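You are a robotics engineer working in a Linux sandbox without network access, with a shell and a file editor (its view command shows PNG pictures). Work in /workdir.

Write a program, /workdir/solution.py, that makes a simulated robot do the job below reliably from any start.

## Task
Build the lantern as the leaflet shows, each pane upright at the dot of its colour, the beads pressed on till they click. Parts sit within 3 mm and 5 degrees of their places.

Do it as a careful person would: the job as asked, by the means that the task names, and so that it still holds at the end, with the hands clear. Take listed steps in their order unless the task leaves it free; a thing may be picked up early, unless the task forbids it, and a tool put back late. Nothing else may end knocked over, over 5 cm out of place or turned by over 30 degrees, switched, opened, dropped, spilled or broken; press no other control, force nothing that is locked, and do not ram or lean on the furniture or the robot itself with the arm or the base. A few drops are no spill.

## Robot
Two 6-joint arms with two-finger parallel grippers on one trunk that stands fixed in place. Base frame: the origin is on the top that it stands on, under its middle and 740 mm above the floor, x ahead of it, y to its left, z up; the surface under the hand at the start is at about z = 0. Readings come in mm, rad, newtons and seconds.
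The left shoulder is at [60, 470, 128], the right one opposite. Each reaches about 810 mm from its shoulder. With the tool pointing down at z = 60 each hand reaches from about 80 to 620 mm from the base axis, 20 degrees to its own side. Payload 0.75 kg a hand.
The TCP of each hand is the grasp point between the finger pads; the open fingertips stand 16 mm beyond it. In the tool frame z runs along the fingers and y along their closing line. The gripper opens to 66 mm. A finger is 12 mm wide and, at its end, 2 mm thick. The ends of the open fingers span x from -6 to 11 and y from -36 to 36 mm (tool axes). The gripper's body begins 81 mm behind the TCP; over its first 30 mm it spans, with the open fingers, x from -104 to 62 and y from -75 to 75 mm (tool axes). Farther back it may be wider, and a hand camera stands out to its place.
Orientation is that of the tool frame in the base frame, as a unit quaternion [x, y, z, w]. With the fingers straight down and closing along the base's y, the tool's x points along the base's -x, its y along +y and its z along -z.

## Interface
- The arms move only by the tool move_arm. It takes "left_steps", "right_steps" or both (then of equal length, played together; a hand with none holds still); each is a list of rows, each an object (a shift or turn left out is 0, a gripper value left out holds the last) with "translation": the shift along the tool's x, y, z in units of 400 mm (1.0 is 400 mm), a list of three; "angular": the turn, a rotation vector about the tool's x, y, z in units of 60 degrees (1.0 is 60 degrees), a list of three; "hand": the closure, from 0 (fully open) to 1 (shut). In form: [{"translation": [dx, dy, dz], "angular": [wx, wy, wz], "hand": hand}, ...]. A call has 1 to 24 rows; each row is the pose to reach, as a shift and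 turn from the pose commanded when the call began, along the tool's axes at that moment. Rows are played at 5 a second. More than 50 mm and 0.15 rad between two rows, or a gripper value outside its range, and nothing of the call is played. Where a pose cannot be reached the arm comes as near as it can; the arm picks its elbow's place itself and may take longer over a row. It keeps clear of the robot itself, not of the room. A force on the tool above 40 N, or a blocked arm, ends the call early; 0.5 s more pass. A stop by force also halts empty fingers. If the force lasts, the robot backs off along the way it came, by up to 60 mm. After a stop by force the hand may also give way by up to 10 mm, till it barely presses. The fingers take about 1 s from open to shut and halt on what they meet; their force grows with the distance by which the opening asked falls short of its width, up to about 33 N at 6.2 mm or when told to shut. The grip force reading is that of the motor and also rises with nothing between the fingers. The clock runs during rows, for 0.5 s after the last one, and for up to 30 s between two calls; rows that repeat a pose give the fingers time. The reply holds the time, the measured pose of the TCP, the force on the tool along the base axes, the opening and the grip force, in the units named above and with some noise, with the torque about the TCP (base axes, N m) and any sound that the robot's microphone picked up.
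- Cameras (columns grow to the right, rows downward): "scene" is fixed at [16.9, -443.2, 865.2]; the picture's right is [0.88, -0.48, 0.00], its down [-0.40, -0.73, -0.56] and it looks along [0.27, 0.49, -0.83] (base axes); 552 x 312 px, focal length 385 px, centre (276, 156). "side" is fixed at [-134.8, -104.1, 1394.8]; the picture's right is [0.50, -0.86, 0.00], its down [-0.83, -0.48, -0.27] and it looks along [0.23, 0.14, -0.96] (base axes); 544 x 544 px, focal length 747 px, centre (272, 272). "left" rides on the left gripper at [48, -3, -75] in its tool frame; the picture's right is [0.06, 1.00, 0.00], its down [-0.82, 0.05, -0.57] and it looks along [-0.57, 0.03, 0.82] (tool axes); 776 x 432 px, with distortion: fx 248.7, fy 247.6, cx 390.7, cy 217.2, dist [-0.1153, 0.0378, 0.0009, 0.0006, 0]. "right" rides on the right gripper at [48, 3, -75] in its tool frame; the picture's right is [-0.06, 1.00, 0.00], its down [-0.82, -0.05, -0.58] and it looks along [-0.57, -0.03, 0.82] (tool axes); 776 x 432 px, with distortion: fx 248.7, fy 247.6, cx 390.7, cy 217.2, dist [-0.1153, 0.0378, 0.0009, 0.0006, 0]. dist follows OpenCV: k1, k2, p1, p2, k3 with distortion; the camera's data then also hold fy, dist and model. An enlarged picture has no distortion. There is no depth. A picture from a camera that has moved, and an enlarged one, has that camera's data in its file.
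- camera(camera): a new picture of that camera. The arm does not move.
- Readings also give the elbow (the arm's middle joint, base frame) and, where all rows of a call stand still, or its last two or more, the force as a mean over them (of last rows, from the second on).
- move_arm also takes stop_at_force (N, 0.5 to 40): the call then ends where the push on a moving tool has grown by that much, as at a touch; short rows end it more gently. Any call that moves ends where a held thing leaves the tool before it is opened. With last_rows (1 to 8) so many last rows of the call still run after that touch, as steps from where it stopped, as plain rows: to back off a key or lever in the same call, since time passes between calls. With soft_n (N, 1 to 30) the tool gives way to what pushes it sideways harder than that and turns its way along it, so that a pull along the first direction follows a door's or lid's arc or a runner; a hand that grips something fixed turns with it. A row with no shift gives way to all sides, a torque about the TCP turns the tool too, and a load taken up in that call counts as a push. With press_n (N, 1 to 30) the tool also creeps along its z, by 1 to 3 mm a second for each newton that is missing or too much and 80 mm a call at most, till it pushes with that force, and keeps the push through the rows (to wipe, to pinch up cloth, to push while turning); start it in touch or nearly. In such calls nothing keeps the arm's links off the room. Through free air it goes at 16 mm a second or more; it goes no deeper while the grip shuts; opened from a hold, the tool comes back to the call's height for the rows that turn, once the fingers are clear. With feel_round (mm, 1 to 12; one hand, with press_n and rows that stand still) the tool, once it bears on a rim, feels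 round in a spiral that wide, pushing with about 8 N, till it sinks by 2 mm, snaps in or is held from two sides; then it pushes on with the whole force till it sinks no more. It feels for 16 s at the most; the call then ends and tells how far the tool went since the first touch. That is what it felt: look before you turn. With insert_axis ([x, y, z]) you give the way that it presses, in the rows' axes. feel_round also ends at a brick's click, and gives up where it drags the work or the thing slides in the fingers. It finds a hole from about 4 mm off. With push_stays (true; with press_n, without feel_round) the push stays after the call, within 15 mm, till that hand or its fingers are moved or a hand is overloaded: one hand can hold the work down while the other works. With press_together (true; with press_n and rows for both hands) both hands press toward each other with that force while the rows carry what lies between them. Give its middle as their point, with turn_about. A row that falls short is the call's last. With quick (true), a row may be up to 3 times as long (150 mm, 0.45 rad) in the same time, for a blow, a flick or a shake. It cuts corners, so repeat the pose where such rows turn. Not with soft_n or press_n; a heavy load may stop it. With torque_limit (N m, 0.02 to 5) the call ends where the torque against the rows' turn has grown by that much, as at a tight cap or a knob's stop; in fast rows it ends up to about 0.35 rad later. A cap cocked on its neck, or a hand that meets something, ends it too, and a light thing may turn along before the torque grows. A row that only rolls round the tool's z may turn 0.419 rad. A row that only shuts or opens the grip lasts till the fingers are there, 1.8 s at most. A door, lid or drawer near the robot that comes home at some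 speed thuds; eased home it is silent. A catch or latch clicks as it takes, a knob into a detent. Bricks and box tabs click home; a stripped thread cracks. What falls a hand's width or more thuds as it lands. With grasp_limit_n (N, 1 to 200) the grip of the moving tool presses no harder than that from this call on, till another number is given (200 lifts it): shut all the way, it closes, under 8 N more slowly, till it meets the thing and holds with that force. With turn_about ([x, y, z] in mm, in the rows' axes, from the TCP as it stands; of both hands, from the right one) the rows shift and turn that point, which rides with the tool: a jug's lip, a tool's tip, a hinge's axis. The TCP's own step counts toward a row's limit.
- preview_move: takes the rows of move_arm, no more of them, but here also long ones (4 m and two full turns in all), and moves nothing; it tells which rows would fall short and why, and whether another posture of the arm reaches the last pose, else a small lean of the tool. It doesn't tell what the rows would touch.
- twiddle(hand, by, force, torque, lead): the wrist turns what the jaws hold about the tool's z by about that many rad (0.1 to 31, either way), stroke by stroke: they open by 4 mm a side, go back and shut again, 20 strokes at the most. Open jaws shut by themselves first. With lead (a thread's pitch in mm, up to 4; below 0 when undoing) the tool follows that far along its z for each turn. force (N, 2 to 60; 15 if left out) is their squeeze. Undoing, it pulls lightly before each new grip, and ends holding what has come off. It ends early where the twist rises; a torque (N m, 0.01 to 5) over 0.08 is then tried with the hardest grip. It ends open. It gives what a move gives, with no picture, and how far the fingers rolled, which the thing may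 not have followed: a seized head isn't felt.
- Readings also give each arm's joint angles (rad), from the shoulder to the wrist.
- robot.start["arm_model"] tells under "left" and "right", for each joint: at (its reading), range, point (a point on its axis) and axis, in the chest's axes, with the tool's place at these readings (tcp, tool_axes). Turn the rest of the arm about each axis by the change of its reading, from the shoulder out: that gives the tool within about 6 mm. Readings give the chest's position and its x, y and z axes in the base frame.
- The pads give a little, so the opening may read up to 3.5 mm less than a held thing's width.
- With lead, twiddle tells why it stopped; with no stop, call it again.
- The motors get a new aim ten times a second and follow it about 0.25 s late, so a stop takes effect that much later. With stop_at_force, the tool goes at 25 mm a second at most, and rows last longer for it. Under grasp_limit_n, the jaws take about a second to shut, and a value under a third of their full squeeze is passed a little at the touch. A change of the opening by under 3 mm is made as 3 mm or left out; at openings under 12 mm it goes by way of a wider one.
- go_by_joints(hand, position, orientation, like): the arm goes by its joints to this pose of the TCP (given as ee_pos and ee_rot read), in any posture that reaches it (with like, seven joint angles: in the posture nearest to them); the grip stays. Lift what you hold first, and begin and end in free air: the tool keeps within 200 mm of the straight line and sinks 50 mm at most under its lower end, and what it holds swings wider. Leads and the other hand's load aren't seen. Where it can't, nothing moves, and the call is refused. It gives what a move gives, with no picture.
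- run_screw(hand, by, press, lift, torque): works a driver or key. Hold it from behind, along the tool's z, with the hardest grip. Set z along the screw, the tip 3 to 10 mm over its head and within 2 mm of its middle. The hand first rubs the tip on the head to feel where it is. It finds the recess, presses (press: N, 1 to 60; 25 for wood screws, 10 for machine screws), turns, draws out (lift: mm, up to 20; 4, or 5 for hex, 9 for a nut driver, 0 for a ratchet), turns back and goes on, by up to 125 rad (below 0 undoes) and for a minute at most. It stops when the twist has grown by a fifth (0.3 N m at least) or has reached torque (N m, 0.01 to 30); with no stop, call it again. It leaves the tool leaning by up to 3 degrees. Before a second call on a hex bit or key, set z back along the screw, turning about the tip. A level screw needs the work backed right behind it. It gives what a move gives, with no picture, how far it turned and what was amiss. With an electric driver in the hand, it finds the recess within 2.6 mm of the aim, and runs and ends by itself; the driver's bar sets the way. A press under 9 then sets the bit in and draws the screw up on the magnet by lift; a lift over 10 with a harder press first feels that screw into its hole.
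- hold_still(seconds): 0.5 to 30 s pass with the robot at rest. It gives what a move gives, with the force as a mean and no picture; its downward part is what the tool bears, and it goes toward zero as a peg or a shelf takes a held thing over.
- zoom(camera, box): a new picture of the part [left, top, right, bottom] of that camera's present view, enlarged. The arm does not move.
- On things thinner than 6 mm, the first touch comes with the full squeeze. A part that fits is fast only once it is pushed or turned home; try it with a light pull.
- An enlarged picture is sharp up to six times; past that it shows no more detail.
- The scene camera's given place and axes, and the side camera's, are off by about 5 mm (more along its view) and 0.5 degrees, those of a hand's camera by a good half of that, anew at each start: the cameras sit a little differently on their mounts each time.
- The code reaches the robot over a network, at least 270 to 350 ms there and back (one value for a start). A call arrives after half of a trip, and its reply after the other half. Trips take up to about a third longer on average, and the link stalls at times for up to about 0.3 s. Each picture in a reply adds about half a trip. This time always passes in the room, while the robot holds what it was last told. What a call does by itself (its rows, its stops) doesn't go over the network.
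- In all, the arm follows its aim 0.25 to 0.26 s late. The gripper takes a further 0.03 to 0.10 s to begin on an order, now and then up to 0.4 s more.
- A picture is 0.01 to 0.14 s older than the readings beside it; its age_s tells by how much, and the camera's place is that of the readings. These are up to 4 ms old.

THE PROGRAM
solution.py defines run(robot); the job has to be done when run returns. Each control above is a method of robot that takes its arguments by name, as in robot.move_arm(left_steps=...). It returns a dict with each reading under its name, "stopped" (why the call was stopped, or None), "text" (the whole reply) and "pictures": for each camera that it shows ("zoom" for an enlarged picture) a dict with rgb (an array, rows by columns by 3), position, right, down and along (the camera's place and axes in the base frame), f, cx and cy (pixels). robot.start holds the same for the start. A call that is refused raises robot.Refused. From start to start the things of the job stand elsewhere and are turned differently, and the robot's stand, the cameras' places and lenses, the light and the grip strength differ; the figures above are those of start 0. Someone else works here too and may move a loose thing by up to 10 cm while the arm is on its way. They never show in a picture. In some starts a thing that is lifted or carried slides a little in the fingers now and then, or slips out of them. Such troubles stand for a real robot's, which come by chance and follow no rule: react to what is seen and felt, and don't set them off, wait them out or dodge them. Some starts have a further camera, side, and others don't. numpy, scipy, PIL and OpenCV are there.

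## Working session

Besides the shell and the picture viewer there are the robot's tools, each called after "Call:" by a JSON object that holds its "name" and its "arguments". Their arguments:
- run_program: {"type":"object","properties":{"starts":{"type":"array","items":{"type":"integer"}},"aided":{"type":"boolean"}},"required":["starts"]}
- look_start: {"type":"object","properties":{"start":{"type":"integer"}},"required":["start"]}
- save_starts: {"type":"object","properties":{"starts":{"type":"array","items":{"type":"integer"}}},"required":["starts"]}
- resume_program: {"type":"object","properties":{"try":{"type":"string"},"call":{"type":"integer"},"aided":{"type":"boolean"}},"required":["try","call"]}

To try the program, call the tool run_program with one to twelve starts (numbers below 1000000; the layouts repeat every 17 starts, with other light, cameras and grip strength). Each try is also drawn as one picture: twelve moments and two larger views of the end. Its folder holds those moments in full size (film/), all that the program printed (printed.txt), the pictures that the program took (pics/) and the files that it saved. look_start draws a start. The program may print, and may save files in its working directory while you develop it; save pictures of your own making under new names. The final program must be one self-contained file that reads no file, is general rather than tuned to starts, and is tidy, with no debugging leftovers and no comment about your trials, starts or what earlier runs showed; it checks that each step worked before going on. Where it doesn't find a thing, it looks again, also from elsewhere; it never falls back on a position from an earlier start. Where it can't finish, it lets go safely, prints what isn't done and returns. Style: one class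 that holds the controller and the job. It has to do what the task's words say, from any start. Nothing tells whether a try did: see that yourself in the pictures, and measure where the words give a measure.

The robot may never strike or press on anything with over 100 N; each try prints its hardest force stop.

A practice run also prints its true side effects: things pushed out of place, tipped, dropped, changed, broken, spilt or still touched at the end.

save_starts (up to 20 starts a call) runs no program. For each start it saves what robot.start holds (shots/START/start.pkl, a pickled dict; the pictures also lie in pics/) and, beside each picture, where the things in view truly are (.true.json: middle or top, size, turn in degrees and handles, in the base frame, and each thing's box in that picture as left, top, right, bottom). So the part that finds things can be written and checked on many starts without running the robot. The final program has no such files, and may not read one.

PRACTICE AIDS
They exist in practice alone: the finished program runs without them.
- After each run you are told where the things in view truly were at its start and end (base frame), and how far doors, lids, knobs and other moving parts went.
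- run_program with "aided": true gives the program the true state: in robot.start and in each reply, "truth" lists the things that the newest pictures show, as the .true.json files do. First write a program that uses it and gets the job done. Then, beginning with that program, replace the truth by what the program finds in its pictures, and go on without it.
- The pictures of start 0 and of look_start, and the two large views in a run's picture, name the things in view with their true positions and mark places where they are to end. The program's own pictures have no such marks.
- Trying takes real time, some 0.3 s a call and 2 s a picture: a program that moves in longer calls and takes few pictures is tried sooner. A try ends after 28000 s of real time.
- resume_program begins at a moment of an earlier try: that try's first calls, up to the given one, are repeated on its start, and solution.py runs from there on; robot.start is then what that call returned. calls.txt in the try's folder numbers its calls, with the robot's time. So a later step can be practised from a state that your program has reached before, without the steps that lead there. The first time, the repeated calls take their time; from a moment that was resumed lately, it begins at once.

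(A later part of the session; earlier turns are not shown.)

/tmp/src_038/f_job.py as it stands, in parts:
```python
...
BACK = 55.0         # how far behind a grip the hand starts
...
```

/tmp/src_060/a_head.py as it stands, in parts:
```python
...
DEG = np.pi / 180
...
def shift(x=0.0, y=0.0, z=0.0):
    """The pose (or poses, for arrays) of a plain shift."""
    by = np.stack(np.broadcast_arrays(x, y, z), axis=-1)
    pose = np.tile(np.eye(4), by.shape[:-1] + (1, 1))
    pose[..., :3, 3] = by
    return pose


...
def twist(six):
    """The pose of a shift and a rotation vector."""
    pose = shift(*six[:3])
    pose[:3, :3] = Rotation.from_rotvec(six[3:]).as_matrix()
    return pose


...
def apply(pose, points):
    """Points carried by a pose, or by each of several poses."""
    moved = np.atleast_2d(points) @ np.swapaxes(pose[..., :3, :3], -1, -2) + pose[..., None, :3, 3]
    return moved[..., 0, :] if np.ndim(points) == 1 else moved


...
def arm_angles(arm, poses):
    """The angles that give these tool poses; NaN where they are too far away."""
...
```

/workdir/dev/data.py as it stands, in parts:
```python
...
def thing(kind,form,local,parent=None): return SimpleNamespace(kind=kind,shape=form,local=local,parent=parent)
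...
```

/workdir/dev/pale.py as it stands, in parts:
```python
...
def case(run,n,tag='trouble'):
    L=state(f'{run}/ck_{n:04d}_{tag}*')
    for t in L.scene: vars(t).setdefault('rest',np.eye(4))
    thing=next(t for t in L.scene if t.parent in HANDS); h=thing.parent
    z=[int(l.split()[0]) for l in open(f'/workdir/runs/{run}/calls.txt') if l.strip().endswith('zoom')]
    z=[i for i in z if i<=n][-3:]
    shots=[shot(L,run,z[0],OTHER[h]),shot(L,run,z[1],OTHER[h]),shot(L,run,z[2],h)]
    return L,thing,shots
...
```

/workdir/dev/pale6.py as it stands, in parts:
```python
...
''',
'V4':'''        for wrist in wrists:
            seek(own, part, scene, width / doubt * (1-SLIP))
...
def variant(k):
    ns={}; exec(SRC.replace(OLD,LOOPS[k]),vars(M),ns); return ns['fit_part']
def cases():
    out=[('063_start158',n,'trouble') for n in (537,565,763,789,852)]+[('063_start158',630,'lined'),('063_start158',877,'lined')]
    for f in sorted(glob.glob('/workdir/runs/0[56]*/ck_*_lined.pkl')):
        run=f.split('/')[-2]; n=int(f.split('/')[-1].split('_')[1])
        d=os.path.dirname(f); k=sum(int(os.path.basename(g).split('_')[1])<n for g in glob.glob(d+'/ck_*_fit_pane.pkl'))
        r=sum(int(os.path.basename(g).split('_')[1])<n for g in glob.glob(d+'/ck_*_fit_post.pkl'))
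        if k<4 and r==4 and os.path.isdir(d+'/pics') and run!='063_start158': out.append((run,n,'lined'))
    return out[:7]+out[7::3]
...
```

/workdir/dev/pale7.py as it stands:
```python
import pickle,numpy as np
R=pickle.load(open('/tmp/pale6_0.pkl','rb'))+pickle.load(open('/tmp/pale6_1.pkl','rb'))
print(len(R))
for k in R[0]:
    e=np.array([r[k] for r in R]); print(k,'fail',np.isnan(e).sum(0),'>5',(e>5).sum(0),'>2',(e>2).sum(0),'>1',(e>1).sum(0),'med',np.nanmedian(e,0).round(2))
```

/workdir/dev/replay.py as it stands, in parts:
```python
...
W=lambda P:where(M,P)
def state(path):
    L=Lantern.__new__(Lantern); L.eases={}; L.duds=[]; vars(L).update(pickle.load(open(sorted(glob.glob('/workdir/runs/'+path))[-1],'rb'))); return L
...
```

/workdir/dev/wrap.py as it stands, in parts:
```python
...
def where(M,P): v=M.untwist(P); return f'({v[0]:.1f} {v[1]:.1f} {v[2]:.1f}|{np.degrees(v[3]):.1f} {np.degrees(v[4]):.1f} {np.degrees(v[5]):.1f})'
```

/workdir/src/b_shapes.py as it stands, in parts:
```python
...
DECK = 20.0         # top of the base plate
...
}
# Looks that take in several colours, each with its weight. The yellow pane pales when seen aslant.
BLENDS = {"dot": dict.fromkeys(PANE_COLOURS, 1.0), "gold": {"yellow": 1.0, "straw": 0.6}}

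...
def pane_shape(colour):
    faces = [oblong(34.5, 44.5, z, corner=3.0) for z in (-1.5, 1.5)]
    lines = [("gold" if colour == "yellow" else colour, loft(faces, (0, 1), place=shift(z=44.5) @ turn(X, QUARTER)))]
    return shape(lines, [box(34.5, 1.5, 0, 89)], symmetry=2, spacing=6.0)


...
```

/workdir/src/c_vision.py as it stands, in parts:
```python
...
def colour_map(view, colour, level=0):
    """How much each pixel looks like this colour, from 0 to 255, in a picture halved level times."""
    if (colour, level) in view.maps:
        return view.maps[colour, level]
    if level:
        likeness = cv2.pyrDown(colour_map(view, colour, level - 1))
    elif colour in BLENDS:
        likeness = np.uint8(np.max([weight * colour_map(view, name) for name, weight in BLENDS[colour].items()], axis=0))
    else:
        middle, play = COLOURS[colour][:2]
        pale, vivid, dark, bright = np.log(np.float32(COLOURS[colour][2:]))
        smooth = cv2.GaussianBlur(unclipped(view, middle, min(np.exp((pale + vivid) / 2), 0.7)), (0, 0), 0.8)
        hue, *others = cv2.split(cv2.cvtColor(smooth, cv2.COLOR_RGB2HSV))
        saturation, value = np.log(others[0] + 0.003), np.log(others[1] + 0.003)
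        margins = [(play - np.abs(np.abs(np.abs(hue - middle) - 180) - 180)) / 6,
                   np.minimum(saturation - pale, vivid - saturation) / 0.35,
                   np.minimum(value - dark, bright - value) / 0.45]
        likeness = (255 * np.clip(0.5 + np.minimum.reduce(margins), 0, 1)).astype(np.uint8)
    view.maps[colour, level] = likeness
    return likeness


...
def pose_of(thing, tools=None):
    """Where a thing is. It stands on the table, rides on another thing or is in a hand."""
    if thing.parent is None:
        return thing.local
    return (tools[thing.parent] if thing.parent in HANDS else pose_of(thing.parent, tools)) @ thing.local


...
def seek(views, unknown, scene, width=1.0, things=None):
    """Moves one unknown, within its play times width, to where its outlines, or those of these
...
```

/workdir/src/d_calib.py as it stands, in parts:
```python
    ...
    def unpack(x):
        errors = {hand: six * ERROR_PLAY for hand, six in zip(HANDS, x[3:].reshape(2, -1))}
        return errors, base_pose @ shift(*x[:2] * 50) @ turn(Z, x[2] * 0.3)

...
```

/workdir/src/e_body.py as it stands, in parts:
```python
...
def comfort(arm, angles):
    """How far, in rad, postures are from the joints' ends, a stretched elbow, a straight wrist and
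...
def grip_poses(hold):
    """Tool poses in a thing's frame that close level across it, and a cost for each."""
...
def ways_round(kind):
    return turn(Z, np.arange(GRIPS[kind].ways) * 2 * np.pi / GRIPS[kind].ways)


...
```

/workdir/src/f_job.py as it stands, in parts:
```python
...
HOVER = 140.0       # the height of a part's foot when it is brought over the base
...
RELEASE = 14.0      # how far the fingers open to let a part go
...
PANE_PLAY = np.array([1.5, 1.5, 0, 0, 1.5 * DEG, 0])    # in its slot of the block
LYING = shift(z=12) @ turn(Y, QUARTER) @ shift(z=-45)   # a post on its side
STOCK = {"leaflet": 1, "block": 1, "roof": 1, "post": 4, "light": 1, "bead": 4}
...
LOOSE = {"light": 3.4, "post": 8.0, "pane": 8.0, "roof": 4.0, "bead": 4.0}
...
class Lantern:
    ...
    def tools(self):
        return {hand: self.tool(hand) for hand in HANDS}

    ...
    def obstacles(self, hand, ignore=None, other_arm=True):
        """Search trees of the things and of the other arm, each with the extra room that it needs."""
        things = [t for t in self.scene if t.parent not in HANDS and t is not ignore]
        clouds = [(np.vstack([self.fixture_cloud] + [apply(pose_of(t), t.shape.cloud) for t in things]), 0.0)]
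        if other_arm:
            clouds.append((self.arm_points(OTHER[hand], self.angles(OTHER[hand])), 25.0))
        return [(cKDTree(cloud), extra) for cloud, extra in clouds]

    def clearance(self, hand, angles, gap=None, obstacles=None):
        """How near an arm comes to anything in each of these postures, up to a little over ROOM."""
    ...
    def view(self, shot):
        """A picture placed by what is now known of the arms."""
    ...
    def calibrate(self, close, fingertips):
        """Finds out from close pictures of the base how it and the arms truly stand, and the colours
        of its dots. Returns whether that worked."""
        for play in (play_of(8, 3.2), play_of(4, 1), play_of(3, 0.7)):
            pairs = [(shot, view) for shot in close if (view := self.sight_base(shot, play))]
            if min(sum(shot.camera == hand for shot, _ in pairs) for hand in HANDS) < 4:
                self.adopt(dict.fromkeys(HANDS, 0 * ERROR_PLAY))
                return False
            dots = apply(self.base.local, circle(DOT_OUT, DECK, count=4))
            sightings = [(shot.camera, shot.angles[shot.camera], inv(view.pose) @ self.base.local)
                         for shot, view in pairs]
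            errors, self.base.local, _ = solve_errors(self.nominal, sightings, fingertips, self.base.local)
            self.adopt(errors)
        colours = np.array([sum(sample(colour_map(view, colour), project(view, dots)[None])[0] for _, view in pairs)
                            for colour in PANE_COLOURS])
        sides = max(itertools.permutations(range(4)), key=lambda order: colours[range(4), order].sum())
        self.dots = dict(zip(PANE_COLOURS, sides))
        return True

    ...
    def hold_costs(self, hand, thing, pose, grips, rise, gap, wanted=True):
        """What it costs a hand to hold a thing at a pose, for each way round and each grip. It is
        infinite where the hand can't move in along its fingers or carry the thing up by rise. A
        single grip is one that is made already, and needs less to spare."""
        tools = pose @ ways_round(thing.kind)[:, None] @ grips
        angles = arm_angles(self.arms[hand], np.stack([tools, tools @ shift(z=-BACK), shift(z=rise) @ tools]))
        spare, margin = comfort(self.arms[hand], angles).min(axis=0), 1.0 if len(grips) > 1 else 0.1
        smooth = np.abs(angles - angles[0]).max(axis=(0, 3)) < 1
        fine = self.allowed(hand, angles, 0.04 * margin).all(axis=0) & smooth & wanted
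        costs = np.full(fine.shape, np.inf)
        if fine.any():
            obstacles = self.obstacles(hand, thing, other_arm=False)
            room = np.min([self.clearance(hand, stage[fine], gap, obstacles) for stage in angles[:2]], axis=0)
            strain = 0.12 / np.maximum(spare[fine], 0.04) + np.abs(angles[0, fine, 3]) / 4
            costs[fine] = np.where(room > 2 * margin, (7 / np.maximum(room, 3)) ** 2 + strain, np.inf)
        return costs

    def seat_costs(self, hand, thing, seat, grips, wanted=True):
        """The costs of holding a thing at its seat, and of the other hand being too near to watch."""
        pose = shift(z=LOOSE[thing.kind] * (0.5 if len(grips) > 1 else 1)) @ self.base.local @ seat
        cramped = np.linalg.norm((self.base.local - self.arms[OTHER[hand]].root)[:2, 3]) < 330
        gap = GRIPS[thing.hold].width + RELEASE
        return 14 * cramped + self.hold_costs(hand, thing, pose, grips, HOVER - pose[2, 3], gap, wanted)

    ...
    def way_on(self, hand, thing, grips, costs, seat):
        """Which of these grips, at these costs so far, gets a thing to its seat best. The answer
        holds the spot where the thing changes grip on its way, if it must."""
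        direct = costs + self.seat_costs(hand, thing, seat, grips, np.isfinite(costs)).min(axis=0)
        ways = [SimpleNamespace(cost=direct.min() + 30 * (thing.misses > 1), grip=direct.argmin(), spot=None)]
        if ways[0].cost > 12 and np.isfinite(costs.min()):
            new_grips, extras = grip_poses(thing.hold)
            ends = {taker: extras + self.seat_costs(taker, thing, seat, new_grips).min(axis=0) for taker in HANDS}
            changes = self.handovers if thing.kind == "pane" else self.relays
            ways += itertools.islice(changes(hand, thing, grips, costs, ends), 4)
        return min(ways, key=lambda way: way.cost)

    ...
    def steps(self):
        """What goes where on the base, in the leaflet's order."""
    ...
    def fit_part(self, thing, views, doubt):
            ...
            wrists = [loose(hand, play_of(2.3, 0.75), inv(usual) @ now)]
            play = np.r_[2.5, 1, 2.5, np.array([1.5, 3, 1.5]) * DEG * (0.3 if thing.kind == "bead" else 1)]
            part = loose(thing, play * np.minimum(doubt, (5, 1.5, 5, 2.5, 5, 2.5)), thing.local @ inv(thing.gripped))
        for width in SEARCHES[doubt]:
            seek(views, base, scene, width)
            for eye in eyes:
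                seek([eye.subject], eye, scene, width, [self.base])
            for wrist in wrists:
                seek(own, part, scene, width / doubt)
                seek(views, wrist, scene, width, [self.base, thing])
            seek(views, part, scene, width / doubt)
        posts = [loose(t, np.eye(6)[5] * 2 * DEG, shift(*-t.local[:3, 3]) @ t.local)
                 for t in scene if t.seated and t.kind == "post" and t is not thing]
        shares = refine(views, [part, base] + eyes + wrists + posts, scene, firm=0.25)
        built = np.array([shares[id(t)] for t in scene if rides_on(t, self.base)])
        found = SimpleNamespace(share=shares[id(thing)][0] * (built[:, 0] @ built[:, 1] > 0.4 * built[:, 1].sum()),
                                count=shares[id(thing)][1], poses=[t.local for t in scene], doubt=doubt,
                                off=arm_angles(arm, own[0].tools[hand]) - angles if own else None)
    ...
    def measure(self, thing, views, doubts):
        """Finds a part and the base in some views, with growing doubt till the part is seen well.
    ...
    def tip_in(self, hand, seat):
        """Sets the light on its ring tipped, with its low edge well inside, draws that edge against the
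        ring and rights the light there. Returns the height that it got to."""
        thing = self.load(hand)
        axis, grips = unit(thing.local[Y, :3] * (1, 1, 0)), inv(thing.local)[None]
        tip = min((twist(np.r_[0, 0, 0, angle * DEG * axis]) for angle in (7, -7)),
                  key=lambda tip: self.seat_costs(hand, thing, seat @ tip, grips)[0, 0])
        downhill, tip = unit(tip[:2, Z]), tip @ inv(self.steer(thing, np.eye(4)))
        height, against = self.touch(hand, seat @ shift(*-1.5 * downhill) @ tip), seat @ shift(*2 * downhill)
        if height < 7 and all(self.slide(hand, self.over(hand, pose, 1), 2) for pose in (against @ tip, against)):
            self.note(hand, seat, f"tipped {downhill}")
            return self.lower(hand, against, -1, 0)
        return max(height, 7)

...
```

```bash
cd /workdir && for d in runs/05[012]_* runs/06[23]_*; do [ -f $d/log.txt ] && python3 - $d <<'EOF'
import sys,re
d=sys.argv[1]; T=open(d+'/log.txt').read().split('CHECKPOINT fit_light')[0]
s=int(d.split('start')[1])
print(d[5:],'L',s%17,re.findall(r'choose light (\w+).*tilt (-?\d+)',T),'grip',re.findall(r'close_on gap [\d.]+ force [\d.]+ \(\S+ \S+ ([\d.]+)',T),'tipped',T.count('tipped'),'eased',T.count('eased'),'enterF',T.count('enter False'))
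EOF
done | sort -k3 -n
```

```text
050_start102 L 0 [('left', '0'), ('left', '0'), ('left', '0'), ('left', '10')] grip ['22.0', '21.8', '22.4'] tipped 29 eased 67 enterF 5
051_start119 L 0 [('left', '0')] grip ['22.2'] tipped 1 eased 4 enterF 0
062_start136 L 0 [('left', '0')] grip ['21.3'] tipped 1 eased 4 enterF 0
062_start153 L 0 [('left', '0')] grip ['22.0'] tipped 1 eased 4 enterF 0
050_start103 L 1 [('right', '0')] grip ['22.2'] tipped 1 eased 4 enterF 0
051_start120 L 1 [('right', '0')] grip ['21.7'] tipped 1 eased 4 enterF 0
062_start137 L 1 [('right', '0')] grip ['20.9'] tipped 1 eased 4 enterF 0
050_start104 L 2 [('left', '0')] grip ['23.2'] tipped 1 eased 4 enterF 0
050_start105 L 3 [('right', '10'), ('right', '0')] grip ['22.8', '21.1'] tipped 1 eased 8 enterF 1
050_start106 L 4 [('left', '0'), ('left', '0')] grip ['32.1'] tipped 1 eased 4 enterF 0
050_start107 L 5 [('left', '0')] grip ['21.7'] tipped 1 eased 4 enterF 0
063_start158 L 5 [('left', '0')] grip ['23.2'] tipped 1 eased 4 enterF 0
050_start108 L 6 [('left', '0')] grip ['21.3'] tipped 1 eased 4 enterF 0
063_start159 L 6 [('left', '0')] grip ['22.7'] tipped 1 eased 4 enterF 0
051_start109 L 7 [('left', '0'), ('right', '0')] grip ['20.1', '22.1'] tipped 1 eased 4 enterF 0
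063_start160 L 7 [('left', '0'), ('right', '0')] grip ['22.6', '22.5'] tipped 1 eased 4 enterF 0
051_start110 L 8 [('left', '0')] grip ['20.3'] tipped 1 eased 4 enterF 0
063_start161 L 8 [('left', '0')] grip ['22.4'] tipped 1 eased 4 enterF 0
051_start111 L 9 [('right', '0')] grip ['23.0'] tipped 1 eased 4 enterF 0
063_start162 L 9 [('right', '0')] grip ['22.0'] tipped 1 eased 4 enterF 0
051_start112 L 10 [('right', '20'), ('left', '0')] grip ['21.1', '20.5'] tipped 1 eased 4 enterF 0
063_start163 L 10 [('right', '10'), ('left', '10'), ('left', '10')] grip ['22.8', '22.8', '25.2'] tipped 8 eased 27 enterF 3
051_start113 L 11 [('left', '0')] grip ['23.4'] tipped 1 eased 4 enterF 0
063_start164 L 11 [('left', '0')] grip ['23.2'] tipped 1 eased 4 enterF 0
050_start97 L 12 [('left', '0')] grip ['20.9'] tipped 1 eased 4 enterF 0
051_start114 L 12 [('left', '0')] grip ['21.4'] tipped 1 eased 4 enterF 0
063_start165 L 12 [('left', '0')] grip ['23.7'] tipped 1 eased 4 enterF 0
050_start98 L 13 [('left', '50'), ('left', '50'), ('left', '50'), ('left', '50'), ('left', '50'), ('left', '50'), ('left', '50'), ('left', '50')] grip ['26.1'] tipped 1 eased 4 enterF 0
051_start115 L 13 [('left', '50'), ('left', '50'), ('left', '50'), ('left', '50'), ('left', '50'), ('left', '50'), ('left', '50'), ('left', '50')] grip ['25.4', '26.0', '27.0', '25.0'] tipped 3 eased 9 enterF 1
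052_start115 L 13 [('left', '50'), ('left', '50')] grip ['23.0'] tipped 1 eased 4 enterF 0
062_start149 L 13 [('left', '50'), ('left', '50')] grip ['23.5'] tipped 1 eased 4 enterF 0
063_start166 L 13 [('left', '50'), ('left', '50')] grip ['23.1'] tipped 1 eased 4 enterF 0
050_start99 L 14 [('left', '0')] grip ['22.1'] tipped 1 eased 4 enterF 0
051_start116 L 14 [('left', '0')] grip ['21.7'] tipped 1 eased 4 enterF 0
063_start167 L 14 [('left', '0')] grip ['22.7'] tipped 1 eased 4 enterF 0
050_start100 L 15 [('left', '0')] grip ['20.5'] tipped 1 eased 4 enterF 0
051_start117 L 15 [('left', '0')] grip ['22.0'] tipped 1 eased 4 enterF 0
063_start168 L 15 [('left', '0'), ('left', '0')] grip ['23.6'] tipped 1 eased 4 enterF 0
050_start101 L 16 [('left', '0')] grip ['23.4'] tipped 1 eased 4 enterF 0
051_start118 L 16 [('left', '0')] grip ['22.2'] tipped 1 eased 4 enterF 0
063_start169 L 16 [('left', '0')] grip ['23.6'] tipped 1 eased 4 enterF 0
```

```bash
cd /workdir/dev && pkill -f pale6.py; python3 - <<'EOF'
s=open('pale6.py').read()
s=s.replace("'V4':'''","""'V5':'''        for wrist in wrists:
            seek([e.subject for e in eyes], part, scene, width / doubt * SLIP)
            seek(own, part, scene, width / doubt * (1-SLIP))
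            seek(views, wrist, scene, width, [self.base, thing])
        seek(views, part, scene, width / doubt)
''',
'V4':'''""")
open('pale6.py','w').write(s)
EOF
cat > t163b.py <<'EOF'
from replay import *
for path in ('063_start163/ck_0181*','051_start112/ck_*survey*'):
  L=state(path); t=next(t for t in L.scene if t.kind=='light'); seat=shift(z=DECK); grips,ex=grip_poses('light'); print(path,W(L.base.local))
  for h in HANDS:
    c=L.seat_costs(h,t,seat,grips); print(h,'leans -30..30',c.min(0)[4:11])
    for i in (7,8):
        pose=shift(z=1.7)@L.base.local@seat; tools=pose@ways_round('light')@grips[i]; arm=L.arms[h]
        A=arm_angles(arm,np.stack([tools,tools@shift(z=-BACK),shift(z=HOVER-pose[2,3])@tools])); print('  grip',i,'comfort',comfort(arm,A).min(0)); print('    room',L.clearance(h,np.nan_to_num(A[0]),52,L.obstacles(h,t,other_arm=False)))
    print(A[:,9],arm.low,arm.high)
EOF
OMP_NUM_THREADS=1 python3 t163b.py; (OMP_NUM_THREADS=1 nohup python3 pale6.py 0 V3,V5 > /tmp/p0.txt 2>&1 &) ; (OMP_NUM_THREADS=1 nohup python3 pale6.py 1 V3,V5 > /tmp/p1.txt 2>&1 &)
```

```text
063_start163/ck_0181* (219.4 74.9 0.0|0.0 0.0 78.3)
left leans -30..30 [ inf  inf  inf 2.09  inf  inf  inf]
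  grip 7 comfort [ 0.1   0.14 -0.01  0.09  0.12  0.07  0.03  0.04  0.06  0.1   0.09  0.05  0.03  0.05  0.08  0.07  0.04  0.04  0.07  0.11  0.08  0.06  0.03  0.06]
    room [7.38 1.87 0.   0.   0.   1.87 7.38 1.87 0.   0.   0.   1.87 7.38 1.87 0.   0.   0.   1.87 7.38 1.87 0.   0.   0.   1.87]
  grip 8 comfort [ 0.04  0.03 -0.02  0.02  0.03  0.06  0.03 -0.02 -0.01  0.04  0.04 -0.02 -0.01  0.03  0.08  0.06  0.01 -0.02  0.01  0.06  0.02 -0.01  0.01  0.05]
    room [0. 0. 0. 0. 0. 0. 0. 0. 0. 0. 0. 0. 0. 0. 0. 0. 0. 0. 0. 0. 0. 0. 0. 0.]
[[-1.1   1.02 -1.53 -0.21  1.05  1.56]
 [-1.07  1.09 -1.45 -0.2   1.2   1.55]
 [-1.1   1.14 -1.31 -0.18  1.4   1.49]] [-3.06  0.15 -2.92 -3.01 -1.83 -3.06] [3.04 3.18 0.15 3.1  2.2  3.05]
right leans -30..30 [inf inf inf inf inf inf inf]
  grip 7 comfort [-1. -1. -1. -1. -1. -1. -1. -1. -1. -1. -1. -1. -1. -1. -1. -1. -1. -1. -1. -1. -1. -1. -1. -1.]
    room [7.38 1.87 0.   0.   0.   1.87 7.38 1.87 0.   0.   0.   1.87 7.38 1.87 0.   0.   0.   1.87 7.38 1.87 0.   0.   0.   1.87]
  grip 8 comfort [ 0.08  0.03  0.01  0.05  0.03 -1.   -1.   -1.   -1.   -1.   -1.   -1.   -1.   -1.   -1.   -1.   -1.   -1.   -1.   -0.07  0.05  0.03  0.02  0.06]
    room [0. 0. 0. 0. 0. 0. 0. 0. 0. 0. 0. 0. 0. 0. 0. 0. 0. 0. 0. 0. 0. 0. 0. 0.]
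[[1.25  nan  nan  nan  nan  nan]
 [1.24  nan  nan  nan  nan  nan]
 [1.25  nan  nan  nan  nan  nan]] [-3.06  0.15 -2.92 -3.01 -1.83 -3.08] [3.05 3.19 0.15 3.09 2.2  3.03]
051_start112/ck_*survey* (220.6 81.4 0.0|0.0 0.0 80.3)
left leans -30..30 [ inf  inf  inf 2.06  inf  inf  inf]
  grip 7 comfort [ 0.1   0.14 -0.03  0.11  0.11  0.07  0.03  0.04  0.07  0.1   0.09  0.04  0.03  0.05  0.09  0.07  0.04  0.04  0.08  0.11  0.08  0.05  0.03  0.06]
    room [7.38 1.87 0.   0.   0.   1.87 7.38 1.87 0.   0.   0.   1.87 7.38 1.87 0.   0.   0.   1.87 7.38 1.87 0.   0.   0.   1.87]
  grip 8 comfort [ 0.05  0.04 -0.03  0.04  0.04  0.07  0.02 -0.02 -0.    0.04  0.03 -0.02 -0.01  0.03  0.09  0.05  0.01 -0.02  0.02  0.06  0.01 -0.02  0.01  0.06]
    room [0. 0. 0. 0. 0. 0. 0. 0. 0. 0. 0. 0. 0. 0. 0. 0. 0. 0. 0. 0. 0. 0. 0. 0.]
[[-1.09  1.04 -1.56 -0.21  1.03  1.54]
 [-1.06  1.12 -1.48 -0.2   1.19  1.53]
 [-1.09  1.17 -1.34 -0.18  1.38  1.47]] [-3.06  0.15 -2.92 -3.01 -1.83 -3.07] [3.04 3.19 0.15 3.1  2.2  3.04]
right leans -30..30 [inf inf inf inf inf inf inf]
  grip 7 comfort [-1. -1. -1. -1. -1. -1. -1. -1. -1. -1. -1. -1. -1. -1. -1. -1. -1. -1. -1. -1. -1. -1. -1. -1.]
    room [7.38 1.87 0.   0.   0.   1.87 7.38 1.87 0.   0.   0.   1.87 7.38 1.87 0.   0.   0.   1.87 7.38 1.87 0.   0.   0.   1.87]
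  grip 8 comfort [ 0.07  0.03  0.02  0.04 -1.   -1.   -1.   -1.   -1.   -1.   -1.   -1.   -1.   -1.   -1.   -1.   -1.   -1.   -1.   -1.    0.02  0.03  0.02  0.06]
    room [0. 0. 0. 0. 0. 0. 0. 0. 0. 0. 0. 0. 0. 0. 0. 0. 0. 0. 0. 0. 0. 0. 0. 0.]
[[1.25  nan  nan  nan  nan  nan]
 [1.24  nan  nan  nan  nan  nan]
 [1.25  nan  nan  nan  nan  nan]] [-3.06  0.15 -2.92 -3.02 -1.83 -3.07] [3.05 3.19 0.16 3.09 2.2  3.04]
```

```bash
cd /workdir/dev; ps aux | grep "pale6" | grep -v grep | wc -l; wc -l /tmp/p0.txt /tmp/p1.txt; python3 pale7.py; cat > stat_room.py <<'EOF'
from replay import *
import collections
R=collections.defaultdict(list)
for f in sorted(glob.glob('/workdir/runs/0[56]*/ck_*_lined.pkl')):
    try: L=state(f.split('runs/')[1])
    except Exception as e: continue
    t=next(t for t in L.scene if t.parent in HANDS); h=t.parent
    P=inv(L.base.local)@pose_of(t,L.tools()); steps=[s for s in L.steps() if s.kind==t.kind and s.colour==t.colour]
    seat=min(steps,key=lambda s:np.linalg.norm((s.seat-P)[:2,3])).seat; g=inv(t.local)[None]
    c=L.seat_costs(h,t,seat,g)[:,0]; tools=shift(z=LOOSE[t.kind])@L.base.local@seat@ways_round(t.kind)[c.argmin()]@g
    room=L.clearance(h,np.nan_to_num(arm_angles(L.arms[h],tools)),GRIPS[t.hold].width+RELEASE,L.obstacles(h,t,other_arm=False))[0]
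    R[t.hold].append(room)
    if room<3: print(f.split('runs/')[1],t.hold,round(room,1),c.min().round(1),flush=True)
for k,v in R.items(): print(k,len(v),np.percentile(v,[1,5,25,50]))
EOF
OMP_NUM_THREADS=1 timeout 500 python3 stat_room.py
```

```text
2
  26 /tmp/p0.txt
  27 /tmp/p1.txt
  53 total
53
V3 fail [0 0 1 0] >5 [0 0 2 1] >2 [1 4 7 9] >1 [ 3  7 12 16] med [0.09 0.2  0.41 0.41]
V5 fail [0 0 1 1] >5 [0 0 1 1] >2 [2 3 6 8] >1 [ 4  6 12 15] med [0.09 0.2  0.41 0.35]
050_start101/ck_0592_lined.pkl pane 0.0 inf
050_start102/ck_0537_lined.pkl light 2.3 6.4
050_start102/ck_1070_lined.pkl pane 1.5 6.8
050_start105/ck_0086_lined.pkl light 1.2 6.5
050_start97/ck_0400_lined.pkl pane 1.1 8.3
050_start97/ck_0450_lined.pkl pane 2.8 6.5
050_start98/ck_0598_lined.pkl pane 0.0 inf
051_start113/ck_0380_lined.pkl pane 2.8 6.6
051_start113/ck_0417_lined.pkl pane 2.7 6.7
051_start114/ck_0464_lined.pkl pane 2.4 6.5
051_start115/ck_0546_lined.pkl pane 1.2 6.5
051_start115/ck_0684_lined.pkl pane 0.0 inf
051_start120/ck_0484_lined.pkl pane 1.0 6.6
055_start136/ck_0421_lined.pkl light 2.2 6.3
055_start136/ck_0535_lined.pkl light 2.3 6.3
055_start136/ck_0628_lined.pkl light 0.9 6.3
055_start136/ck_0763_lined.pkl light 1.4 6.3
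055_start136/ck_0839_lined.pkl light 0.0 inf
055_start136/ck_0862_lined.pkl light 0.4 6.3
055_start136/ck_0961_lined.pkl light 2.2 6.4
062_start149/ck_0502_lined.pkl pane 1.8 6.7
063_start158/ck_0418_lined.pkl pane 0.0 inf
063_start163/ck_0083_lined.pkl light 1.5 6.7
063_start163/ck_0171_lined.pkl light 0.0 inf
063_start163/ck_0200_lined.pkl light 0.5 6.4
063_start163/ck_0248_lined.pkl light 0.7 6.4
063_start163/ck_0271_lined.pkl light 2.8 6.4
light 56 [0.   0.46 3.09 7.54]
post 161 [13.24 13.59 14.11 14.45]
pane 183 [ 0.    2.47  5.07 10.69]
roof 40 [19.19 19.49 19.99 20.41]
bead 160 [5.85 6.57 7.52 8.29]
flame 6 [3.48 3.62 4.16 4.31]
```

```bash
cd /workdir/dev && pkill -f pale6.py; python3 pale7.py; cat > pale8.py <<'EOF'
from pale6 import *
part=int(sys.argv[1]); names=sys.argv[2].split(','); F={k:variant(k) for k in names+['V5']}; rng=np.random.default_rng(part); allr=[]
for run,n,tag in cases()[part::2]:
    try: L,thing,shots=case(run,n,tag)
    except Exception as e: continue
    if thing.kind!='pane': continue
    for t in L.scene:
        if t.kind=='pane': t.shape=pane_shape(t.colour)
    thing.gripped=thing.local
    L.fit_part=lambda *a:F['V5'](L,*a); ok=L.measure(thing,[L.view(s) for s in shots],(1,5)); del L.fit_part
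    if not ok: continue
    ends=lambda:apply(inv(L.base.local)@pose_of(thing,L.tools()),np.array([(-34,0,0),(34,0,0)])); ref=ends()
    before=[t.local for t in L.scene]; l0=thing.local; offs={h:L.arms[h].offsets for h in HANDS}
    row={}; views=[L.view(s) for s in shots[1:]]
    starts=[np.eye(4)]+[shift(*rng.normal(0,s,3)*(1,.05,1))@twist(np.r_[0,0,0,rng.normal(0,1,3)*(.3,1.6*s,.3)*DEG]) for s in (1,3)]
    for name in names:
        row[name]=[]
        for P in starts:
            for t,p in zip(L.scene,before): t.local=p
            for h in HANDS: L.arms[h].offsets=offs[h]
            thing.local=thing.gripped=P@l0
            L.fit_part=lambda *a:F[name](L,*a); ok=L.measure(thing,views,(.25,1,5)); del L.fit_part
            row[name].append(np.abs(ends()-ref).max() if ok else np.nan)
    print(run,n,thing.colour,{k:np.round(v,1).tolist() for k,v in row.items()},flush=True); allr.append(row)
    pickle.dump(allr,open(f'/tmp/pale6_{part}.pkl','wb'))
EOF
(OMP_NUM_THREADS=1 timeout 540 python3 pale8.py 0 V0,V1,V5 > /tmp/p0.txt 2>&1 & OMP_NUM_THREADS=1 timeout 540 python3 pale8.py 1 V0,V1,V5 > /tmp/p1.txt 2>&1; wait); grep -h start158 /tmp/p0.txt /tmp/p1.txt; python3 pale7.py
```

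```text
62
V3 fail [0 0 1 0] >5 [0 0 3 3] >2 [ 2  5  8 11] >1 [ 5 10 14 19] med [0.1  0.23 0.37 0.44]
V5 fail [0 0 1 1] >5 [0 0 2 3] >2 [ 3  4  7 10] >1 [ 6  9 14 18] med [0.11 0.23 0.37 0.37]
063_start158 537 yellow {'V0': [18.6, 1.1, 4.8], 'V1': [0.1, 1.1, 4.9], 'V5': [17.2, 1.1, 5.1]}
063_start158 763 yellow {'V0': [0.3, 3.7, 22.8], 'V1': [0.3, 3.7, 3.5], 'V5': [0.3, 3.6, 3.5]}
063_start158 852 yellow {'V0': [0.3, 1.3, 1.5], 'V1': [0.1, 1.2, 1.5], 'V5': [0.2, 1.2, 1.4]}
063_start158 877 yellow {'V0': [0.1, 3.1, 2.6], 'V1': [0.1, 2.9, 2.6], 'V5': [0.1, 2.8, 2.6]}
063_start158 565 yellow {'V0': [0.3, 3.9, 4.0], 'V1': [0.2, 3.1, 4.1], 'V5': [3.9, 3.8, 1.6]}
063_start158 789 yellow {'V0': [0.1, 0.8, 7.5], 'V1': [0.2, 0.9, 7.7], 'V5': [0.1, 0.8, 7.7]}
063_start158 630 yellow {'V0': [0.1, 36.6, 10.3], 'V1': [2.1, 2.3, 10.3], 'V5': [2.0, 1.1, 8.9]}
66
V0 fail [0 0 1] >5 [ 2  3 11] >2 [ 2 14 24] >1 [ 6 36 44] med [0.3  1.12 1.43]
V1 fail [0 0 0] >5 [ 0  0 10] >2 [ 1 11 24] >1 [ 3 36 46] med [0.3  1.13 1.45]
V5 fail [0 0 0] >5 [1 2 7] >2 [ 2 13 24] >1 [ 6 35 44] med [0.31 1.08 1.46]
```

```bash
cd /workdir && cp -r src /tmp/src_063b && python3 - <<'EOF'
def sub(p,a,b):
    s=open(p).read(); assert s.count(a)==1,(p,a,s.count(a)); open(p,'w').write(s.replace(a,b))
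sub('src/b_shapes.py','"straw": 0.6}','"straw": 0.7}')
sub('src/c_vision.py','''        likeness = np.uint8(np.max([weight * colour_map(view, name) for name, weight in BLENDS[colour].items()], axis=0))
''','''        likeness = np.uint8(np.max([share * colour_map(view, name) for name, share in BLENDS[colour].items()], axis=0))
''')
sub('src/b_shapes.py','each with its weight.','each at its share.')
f='src/f_job.py'
sub(f,'''LYING = shift''','''EDGE_ON = np.array([0, 1, 0, 1, 0, 1.0])                # the play of a held pane that its hand's camera shows
LYING = shift''')
sub(f,'''                seek(own, part, scene, width / doubt)
''','''                seek(own, part, scene, width / doubt * (EDGE_ON if thing.kind == "pane" else 1))
''')
sub(f,'''            costs[fine] = np.where(room > 2 * margin, (7 / np.maximum(room, 3)) ** 2 + strain, np.inf)
''','''            tight = (7 / np.maximum(room, 3)) ** 2 + 12 * (room < 3) * (thing.hold == "light")
            costs[fine] = np.where(room > 2 * margin, tight + strain, np.inf)
''')
sub(f,'''        ways = [SimpleNamespace(cost=direct.min() + 30 * (thing.misses > 1), grip=direct.argmin(), spot=None)]
''','''        failing = thing.parent == hand and thing.misses > 1
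        ways = [SimpleNamespace(cost=direct.min() + 30 * failing, grip=direct.argmin(), spot=None)]
''')
sub(f,'''        tip = min((twist(np.r_[0, 0, 0, angle * DEG * axis]) for angle in (7, -7)),
                  key=lambda tip: self.seat_costs(hand, thing, seat @ tip, grips)[0, 0])
''','''        tips = [twist(np.r_[0, 0, 0, angle * DEG * axis]) for angle in (7, -7, 2, -2)]
        costs = np.array([self.seat_costs(hand, thing, seat @ tip, grips)[0, 0] for tip in tips])
        tip = tips[np.argmin(costs + (0, 0, 20, 20))]
''')
EOF
cat src/d_calib.py; grep -n "solve_errors" -r dev/*.py | cut -c1-200; cat dev/assemble.py; cd dev; OMP_NUM_THREADS=1 timeout 500 python3 dry.py 10-10 2>&1 | tail -30
```

```text
from c_vision import *
#<<<

# ---------------------------------------------------------------- calibration
# An arm's errors: six angle offsets, a twist of its foot and a twist of its camera's mount.

ERROR_PLAY = np.array([0.02, 0.015, 0.015, 0.05, 0.05, 0.05] + [5.0] * 3 + [0.012] * 3 + [4.0] * 3 + [0.006] * 3)


def corrected_arm(nominal, errors):
    return SimpleNamespace(root=nominal.root @ twist(errors[6:12]), links=nominal.links,
                           offsets=errors[:6], usual=errors[:6],
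                           low=nominal.low + errors[:6], high=nominal.high + errors[:6],
                           camera=nominal.camera @ twist(errors[12:]))


def solve_errors(nominal, sightings, fingertips, base_pose):
    """The errors of both arms and the base's pose that best explain how the base and the fingertips
    were seen. A sighting is a hand, its angles as read and the base's pose in its camera; one that
    is missed by much more than the others counts less. Also returns by how many mm each is missed."""
    marks = np.vstack([oblong(60, 60, DECK), oblong(PITCH, PITCH, ROD_TIP)])
    hands = np.array([hand for hand, _, _ in sightings])
    angles = np.array([read for _, read, _ in sightings])
    seen = apply(np.array([pose for _, _, pose in sightings]), marks)

    def unpack(x):
        errors = {hand: six * ERROR_PLAY for hand, six in zip(HANDS, x[3:].reshape(2, -1))}
        return errors, base_pose @ shift(*x[:2] * 50) @ turn(Z, x[2] * 0.3)

    def residuals(x, weights):
        (errors, base), expected, at_tips = unpack(x), np.zeros_like(seen), []
        for hand in HANDS:
            arm, rows = corrected_arm(nominal[hand], errors[hand]), hands == hand
            expected[rows] = apply(inv(tool_pose(arm, angles[rows] + arm.offsets) @ arm.camera) @ base, marks)
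            if hand in fingertips:
                at_tips.append((apply(arm.camera, fingertips[hand]) - FINGERTIPS) / 0.04)
        return np.r_[((expected - seen) * (1, 1, 0.4) * weights[:, None, None]).ravel(), np.ravel(at_tips), x]

    x, weights = np.zeros(3 + 2 * len(ERROR_PLAY)), np.ones(len(hands))
    for _ in range(4):
        x = least_squares(residuals, x, args=(weights,), max_nfev=12).x
        misses = np.linalg.norm(residuals(x, np.ones(len(hands)))[:seen.size].reshape(len(hands), -1), axis=1)
        misses /= np.sqrt(len(marks))
        usual = np.array([np.median(misses[hands == hand]) for hand in hands]) + 0.3
        weights = 2 / usual / (1 + (misses / usual / 2) ** 4)
    return *unpack(x), misses
dev/cal5.py:7:    tips=L.sight_fingers(K['shots']); log=[]; orig=M.solve_errors
dev/cal5.py:9:    M.solve_errors=spy; import time; t=time.process_time(); ok=L.calibrate(K['close'],tips); M.solve_errors=orig
dev/collect_cal.py:10:        e,L.base.local,m=solve_errors(L.nominal,sg,L.base.local); L.adopt(e)
dev/data.py:53:    err,bp,mis=solve_errors(nom,S,b.local); print(len(S),mis,bp[:2,3],{h:err[h][:6]*1000 for h in HANDS})
dev/evalcal.py:5:f=M.solve_errors
dev/evalcal.py:7:M.solve_errors=g
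dev/traces.py:7:for n in('seek','refine','solve_errors'): spy(n)
dev/traces.py:10:trace('calibrate',lambda s,a,r:f'{r} {W(s.base.local)} {s.dots} {M.last_solve_errors[2] if r else 0}')
import ast,re,sys,collections
parts=[]
for n in ('a_head','b_shapes','c_vision','d_calib','e_body','f_job'):
    s=open(f'/workdir/src/{n}.py').read()
    if '#<<<' in s: s=s.split('#<<<\n',1)[1]
    parts.append(s.strip('\n'))
s='\n\n\n'.join(parts)+'\n'
s=''.join(l for l in s.splitlines(True) if 'self.note(' not in l)
open(sys.argv[1] if len(sys.argv)>1 else '/workdir/solution.py','w').write(s)
t=ast.parse(s)
uses=collections.Counter([n.id for n in ast.walk(t) if isinstance(n,ast.Name) and isinstance(n.ctx,ast.Load)]+[n.attr for n in ast.walk(t) if isinstance(n,ast.Attribute) and isinstance(n.ctx,ast.Load)])
defs=[n.name for n in ast.walk(t) if isinstance(n,(ast.FunctionDef,ast.ClassDef))]+[n.id for n in ast.walk(t) if isinstance(n,ast.Name) and isinstance(n.ctx,ast.Store)]+[a.asname or a.name for n in ast.walk(t) if isinstance(n,(ast.Import,ast.ImportFrom)) for a in n.names]
print('unused:',sorted({d for d in defs if not uses[d]}-{'_','run','__init__'}))
for f in ast.walk(t):
    if isinstance(f,ast.FunctionDef):
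        loads={n.id for n in ast.walk(f) if isinstance(n,ast.Name) and isinstance(n.ctx,ast.Load)}
        un=({n.id for n in ast.walk(f) if isinstance(n,ast.Name) and isinstance(n.ctx,ast.Store)}|{a.arg for a in f.args.args})-loads-{'_','self'}
        if un: print(f.name,un)
L=s.splitlines(); print(len(L),'lines;',sum(len(l)>120 for l in L),'over 120;',sum(len(l)>140 for l in L),'over 140; max',max(map(len,L)))
```

```bash
cd /workdir && cat dev/dry.py; cat dev/traces.py | head -14; grep -n "traces\|last_solve" dev/*.py | cut -c1-140
```

```text
"""Picture-free dry run of the whole job on true (S<1000) or random (S>=1000) layouts."""
import sys,time,re,traceback; sys.path.insert(0,'/workdir/dev')
from plan import *
RANGE=dict(base=(90,470,-100,280,200,605),block=(20,450,-350,260,235,530),roof=(130,540,-280,590,190,520),post=(-30,515,-200,570,205,620),light=(65,465,-200,390,215,600),bead=(45,390,-310,295,165,540))
def random_layout(S,L):
    rng=np.random.default_rng(S); cloud=L.fixture_cloud[L.fixture_cloud[:,2]<130,:2]
    L.scene.append(new_thing('leaflet',leaflet_shape(),shift(rng.uniform(560,680),rng.uniform(-90,170))@turn(Z,rng.uniform(-100,-84)*DEG)@shift(y=-97)))
    foot=lambda t:apply(t.local,skin(t.shape.boxes[:1],8))[:,:2]
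    cloud=np.vstack([cloud,foot(L.scene[0])]); tree=cKDTree(cloud)
    for kind in ['base','block','roof','light']+['post']*4+['bead']*4:
        x0,x1,y0,y1,d0,d1=RANGE[kind]
        while True:
            x,y=rng.uniform(x0,x1),rng.uniform(y0,y1); d=min(np.hypot(x-60,y-470),np.hypot(x-60,y+470))
            if kind=='block': yaw=np.arctan2(y,x)*0.3+QUARTER+rng.uniform(-30,30)*DEG+np.pi*rng.integers(2)
            else: yaw=rng.uniform(0,7)
            t=new_thing(kind,SHAPES[kind](),shift(x,y)@turn(Z,yaw))
            if kind=='block' and y>-90 and rng.uniform()>.1: continue
            if d0<d<d1 and np.hypot(x,y)>95 and tree.query(foot(t))[0].min()>(22 if kind=='bead' else 30): break
        L.scene.append(t); cloud=np.vstack([cloud,foot(t)]); tree=cKDTree(cloud)
    get=lambda k:[t for t in L.scene if t.kind==k]
    L.base=get('base')[0]; L.dots=dict(yellow=0,blue=1,green=2,red=3)
    for c,x in zip(('green','red','blue','yellow'),SLOTS[::-1]):
        p=new_thing('pane',pane_shape(c),shift(x,0,6)@turn(Z,QUARTER),get('block')[0]); p.colour=c; L.scene.append(p)
    L.floor=0.; L.table=np.float32([pose_of(t)[:2,3] for t in L.scene]+[a.root[:2,3] for a in L.arms.values()])
class Dry(Lantern):
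    def __init__(s,S):
        Lantern.__init__(s,Fake(S%17)); s.S=S; s.out=''; s.reply=dict(s.reply,stopped=None); s.notes=[]
    def note(s,*a): pass
    def survey(s):
        for h in HANDS:
            s.drives[h].known=True; x,y=s.arms[h].root[:2,3]; s.play(h,arm_angles(s.arms[h],shift(x+230,y,350)@turn(Y,np.pi))[None])
        if s.S<1000:
            layout(s.S%17,s); s.dots={c:(k+s.S//17)%4 for c,k in s.dots.items()}
        else: random_layout(s.S,s)
    def play(s,hand,path,gap=None,push=0.,**k):
        if not np.isfinite(path).all(): raise RuntimeError("a pose is out of reach")
        P=tool_pose(s.arms[hand],path[-1]); s.drives[hand].goal=path[-1]
        s.reply.update({hand+'_ee_pos':P[:3,3],hand+'_ee_rot':Rotation.from_matrix(P[:3,:3]).as_quat()})
        if gap is not None: s.reply[hand+'_finger_gap']=gap or GRIPS[s.last.hold].width
        return True
    def close_on(s,hand,thing,grip): s.last=thing; Lantern.close_on(s,hand,thing,grip); s.out+=f'{hand[0].upper()}{tilt(grip)}'+'f'*(thing.hold=='flame')
    def look(s,*a): return None
    def measure(s,*a): return True
    def locate(s,*a): return True
    def look_again(s):
        s.out+='!'
        for h in HANDS: s.park(h)
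    def sink(s,hand,pose,foot,end,most,stride):
        s.slide(hand,shift(z=max(end,0))@pose); s.snaps+=end<-5; return max(end,0)
    def go_best(s,hand,angles,merits,tries=3):
        return Lantern.go_best(s,hand,angles,merits,tries)
    def hand_over(s,*a): s.out+='~'; Lantern.hand_over(s,*a)
    def set_down(s,*a): s.out+='_'; Lantern.set_down(s,*a)
    def do(s,step): s.out+=' '+step.kind[:2]+':'; Lantern.do(s,step)
if __name__=='__main__':
  import io,contextlib
  for a in sys.argv[1:]:
   for S in (range(*map(int,a.split('-'))) if '-' in a else [int(a)]):
    t0=time.time(); L=Dry(S); f=io.StringIO()
    with contextlib.redirect_stdout(f):
        try: L.build()
        except Exception: print(traceback.format_exc())
    msg=list(dict.fromkeys(l for l in f.getvalue().split('\n') if l and 'is built' not in l))
    print(S,'OK ' if 'is built' in f.getvalue() else 'BAD',L.base.local[:2,3].round(),L.out,f'{time.time()-t0:.0f}s',*[m[:110] for m in msg],flush=True)
from wrap import where
W=lambda P:where(M,P)
def spy(name):
    f=getattr(M,name); f=getattr(f,'orig',f)
    def g(*a,**k): r=f(*a,**k); setattr(M,'last_'+name,r); setattr(M,'args_'+name,a); return r
    g.orig=f; setattr(M,name,g); import c_vision; hasattr(c_vision,name) and setattr(c_vision,name,g)
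for n in('seek','refine','solve_errors'): spy(n)
shares=lambda s:' '.join(f'{t.kind[:2]}{int(100*M.last_refine[id(t)][0])}/{M.last_refine[id(t)][1]}' for t in s.scene if M.last_refine[id(t)][1])
trace('find_base',lambda s,a,r:W(r.local))
trace('calibrate',lambda s,a,r:f'{r} {W(s.base.local)} {s.dots} {M.last_solve_errors[2] if r else 0}')
trace('find',lambda s,a,r:a[0]+' '+' '.join(f'{t.likeness:.2f}@{t.local[0,3]:.0f},{t.local[1,3]:.0f}' for t in r))
trace('find_panes',lambda s,a,r:' '.join(f'{t.colour}:{t.likeness:.2f}' for t in s.scene if t.parent is a[0]))
trace('survey',lambda s,a,r:s.save('survey'))
trace('locate',lambda s,a,r:(s.draw(a[1],'locate_'+a[0].kind),f'{a[0].kind} {r} gain {M.last_seek:.2f} {shares(s)} {W(a[0].local)}')[1])
dev/traces.py:10:trace('calibrate',lambda s,a,r:f'{r} {W(s.base.local)} {s.dots} {M.last_solve_errors[2] if r else 0}')
dev/wrap.py:49:    exec(open('/workdir/dev/traces.py').read(),dict(M=M,trace=trace,np=np,Dev=Dev,pickle=pickle))
```

```bash
cd /workdir && python3 - <<'EOF'
def sub(p,a,b):
    s=open(p).read(); assert s.count(a)==1,(p,a,s.count(a)); open(p,'w').write(s.replace(a,b))
sub('src/d_calib.py','counts less. Also returns by how many mm each is missed."""','counts less."""')
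sub('src/d_calib.py','return *unpack(x), misses','return unpack(x)')
sub('src/f_job.py','errors, self.base.local, _ = solve_errors','errors, self.base.local = solve_errors')
sub('dev/traces.py',' {M.last_solve_errors[2] if r else 0}','')
EOF
cd dev; (OMP_NUM_THREADS=1 timeout 560 python3 dry.py 0-9 > /tmp/d0.txt 2>&1 & OMP_NUM_THREADS=1 timeout 560 python3 dry.py 9-17 > /tmp/d1.txt 2>&1; wait); cat /tmp/d0.txt /tmp/d1.txt | cut -c1-220
```

```text
0 OK  [320.  52.]  li:L0 po:L10 po:L20 po:L10 po:L10 pa:R20 pa:R50 pa:R60~L20 pa:L40 ro:L20 be:L10 be:L20 be:L10 be:L10 37s
1 OK  [370. -48.]  li:L10_R0 po:R10 po:R20 po:R20 po:L20 pa:R20 pa:R10 pa:R40 pa:R10 ro:L30 be:R10 be:R10 be:R20 be:R20 22s
2 OK  [346. 185.]  li:L0 po:L10 po:L10 po:L10 po:L10 pa:R40~L40 pa:L40 pa:R40~L40 pa:L20 ro:L20 be:L10 be:L10 be:L10 be:L20 32s
3 OK  [187.  47.]  li:R10_R0 po:L10 po:L10 po:L10 po:L20 pa:R20 pa:R40~L40 pa:R10 pa:R10 ro:L20 be:L10 be:L10 be:R10 be:L10 31s
4 OK  [ 95. 269.]  li:L0 po:L10 po:L10 po:L10 po:L20 pa:R40~L40 pa:R40~L40 pa:R40~L40 pa:R40~L40 ro:L10 be:L10 be:L30 be:L30 be:R20_L10 37s
5 OK  [155.  49.]  li:L0 po:L10 po:L10 po:L10 po:L20 pa:R20 pa:R10 pa:R40~L40 pa:L30 ro:L20 be:L10 be:L10 be:L10 be:R20 30s
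6 OK  [358. 186.]  li:L0 po:L0 po:L10 po:L10 po:L10 pa:R40~L40 pa:R40~L40 pa:R40~L40 pa:L40 ro:L10 be:L10 be:L10 be:L10 be:L10 30s
7 OK  [430. -70.]  li:R10_R0 po:R20 po:L30 po:L30 po:R50 pa:R20 pa:R40 pa:R20 pa:R20 ro:L30 be:R20 be:R20 be:R10 be:R10 17s
8 OK  [251.  19.]  li:L0 po:L20 po:L10 po:L10 po:L20 pa:R30 pa:R20 pa:R10 pa:R10 ro:L20 be:R10 be:L10 be:L10 be:R20 23s
9 OK  [297. -87.]  li:R0 po:L20 po:R10 po:L40 po:L20 pa:R10 pa:R10 pa:R10 pa:R0 ro:L20 be:R10 be:R10 be:R20 be:R20 25s
10 OK  [225.  78.]  li:R20_L0 po:L10 po:L10 po:R0 po:L10 pa:L10 pa:L10 pa:L10 pa:L10 ro:R10 be:L10 be:L10 be:L10 be:L10 24s
11 OK  [274. 156.]  li:L0 po:L10 po:L10 po:L10 po:L10 pa:R50 pa:L40 pa:L50 pa:L30 ro:L10 be:L10 be:L10 be:L10 be:L10 22s
12 OK  [357. 113.]  li:L0 po:L20 po:L10 po:L10 po:L10 pa:R60~L20 pa:R50 pa:R40 pa:R60~L20 ro:L20 be:L10 be:L10 be:L10 be:R20 36s
13 OK  [467. -24.]  li:L50f po:L40 po:L30 po:L40 po:L10_R30 pa:R20 pa:R40~L40 pa:R20 pa:R40 ro:L40 be:L30 be:L20 be:R20 be:R20 31s
14 OK  [319.  63.]  li:L0 po:L20 po:L10 po:L20 po:L20 pa:R20 pa:R30 pa:R20 pa:R50~L20 ro:L20 be:L10 be:L10 be:R20 be:L10 26s
15 OK  [275.  50.]  li:L0 po:R20 po:L10 po:L10 po:L10 pa:R40~L40 pa:R20 pa:R20 pa:R20 ro:L10 be:L10 be:L10 be:L10 be:R10 28s
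16 OK  [ 90. 223.]  li:L0 po:L0 po:L20 po:L10 po:L20 pa:R50~L20 pa:R40~L40 pa:R40~L40 pa:R40~L40 ro:L10 be:L10 be:L10 be:L10 be:L10 31s
```

```bash
cd /workdir && cp dev/stub.py solution.py && cat solution.py && python3 dev/assemble.py /tmp/solution_v2.py
```

```text
import sys; sys.path[:0]=['/workdir/src','/workdir/dev']
import f_job as M, wrap as Wr
def run(robot):
    Wr.make(M)(robot).build()
unused: ['score']
likely_places {'score'}
grasp {'places', 'squeeze', 'lean', 'ways', 'opening', 'width'}
2040 lines; 0 over 120; 0 over 140; max 120
```

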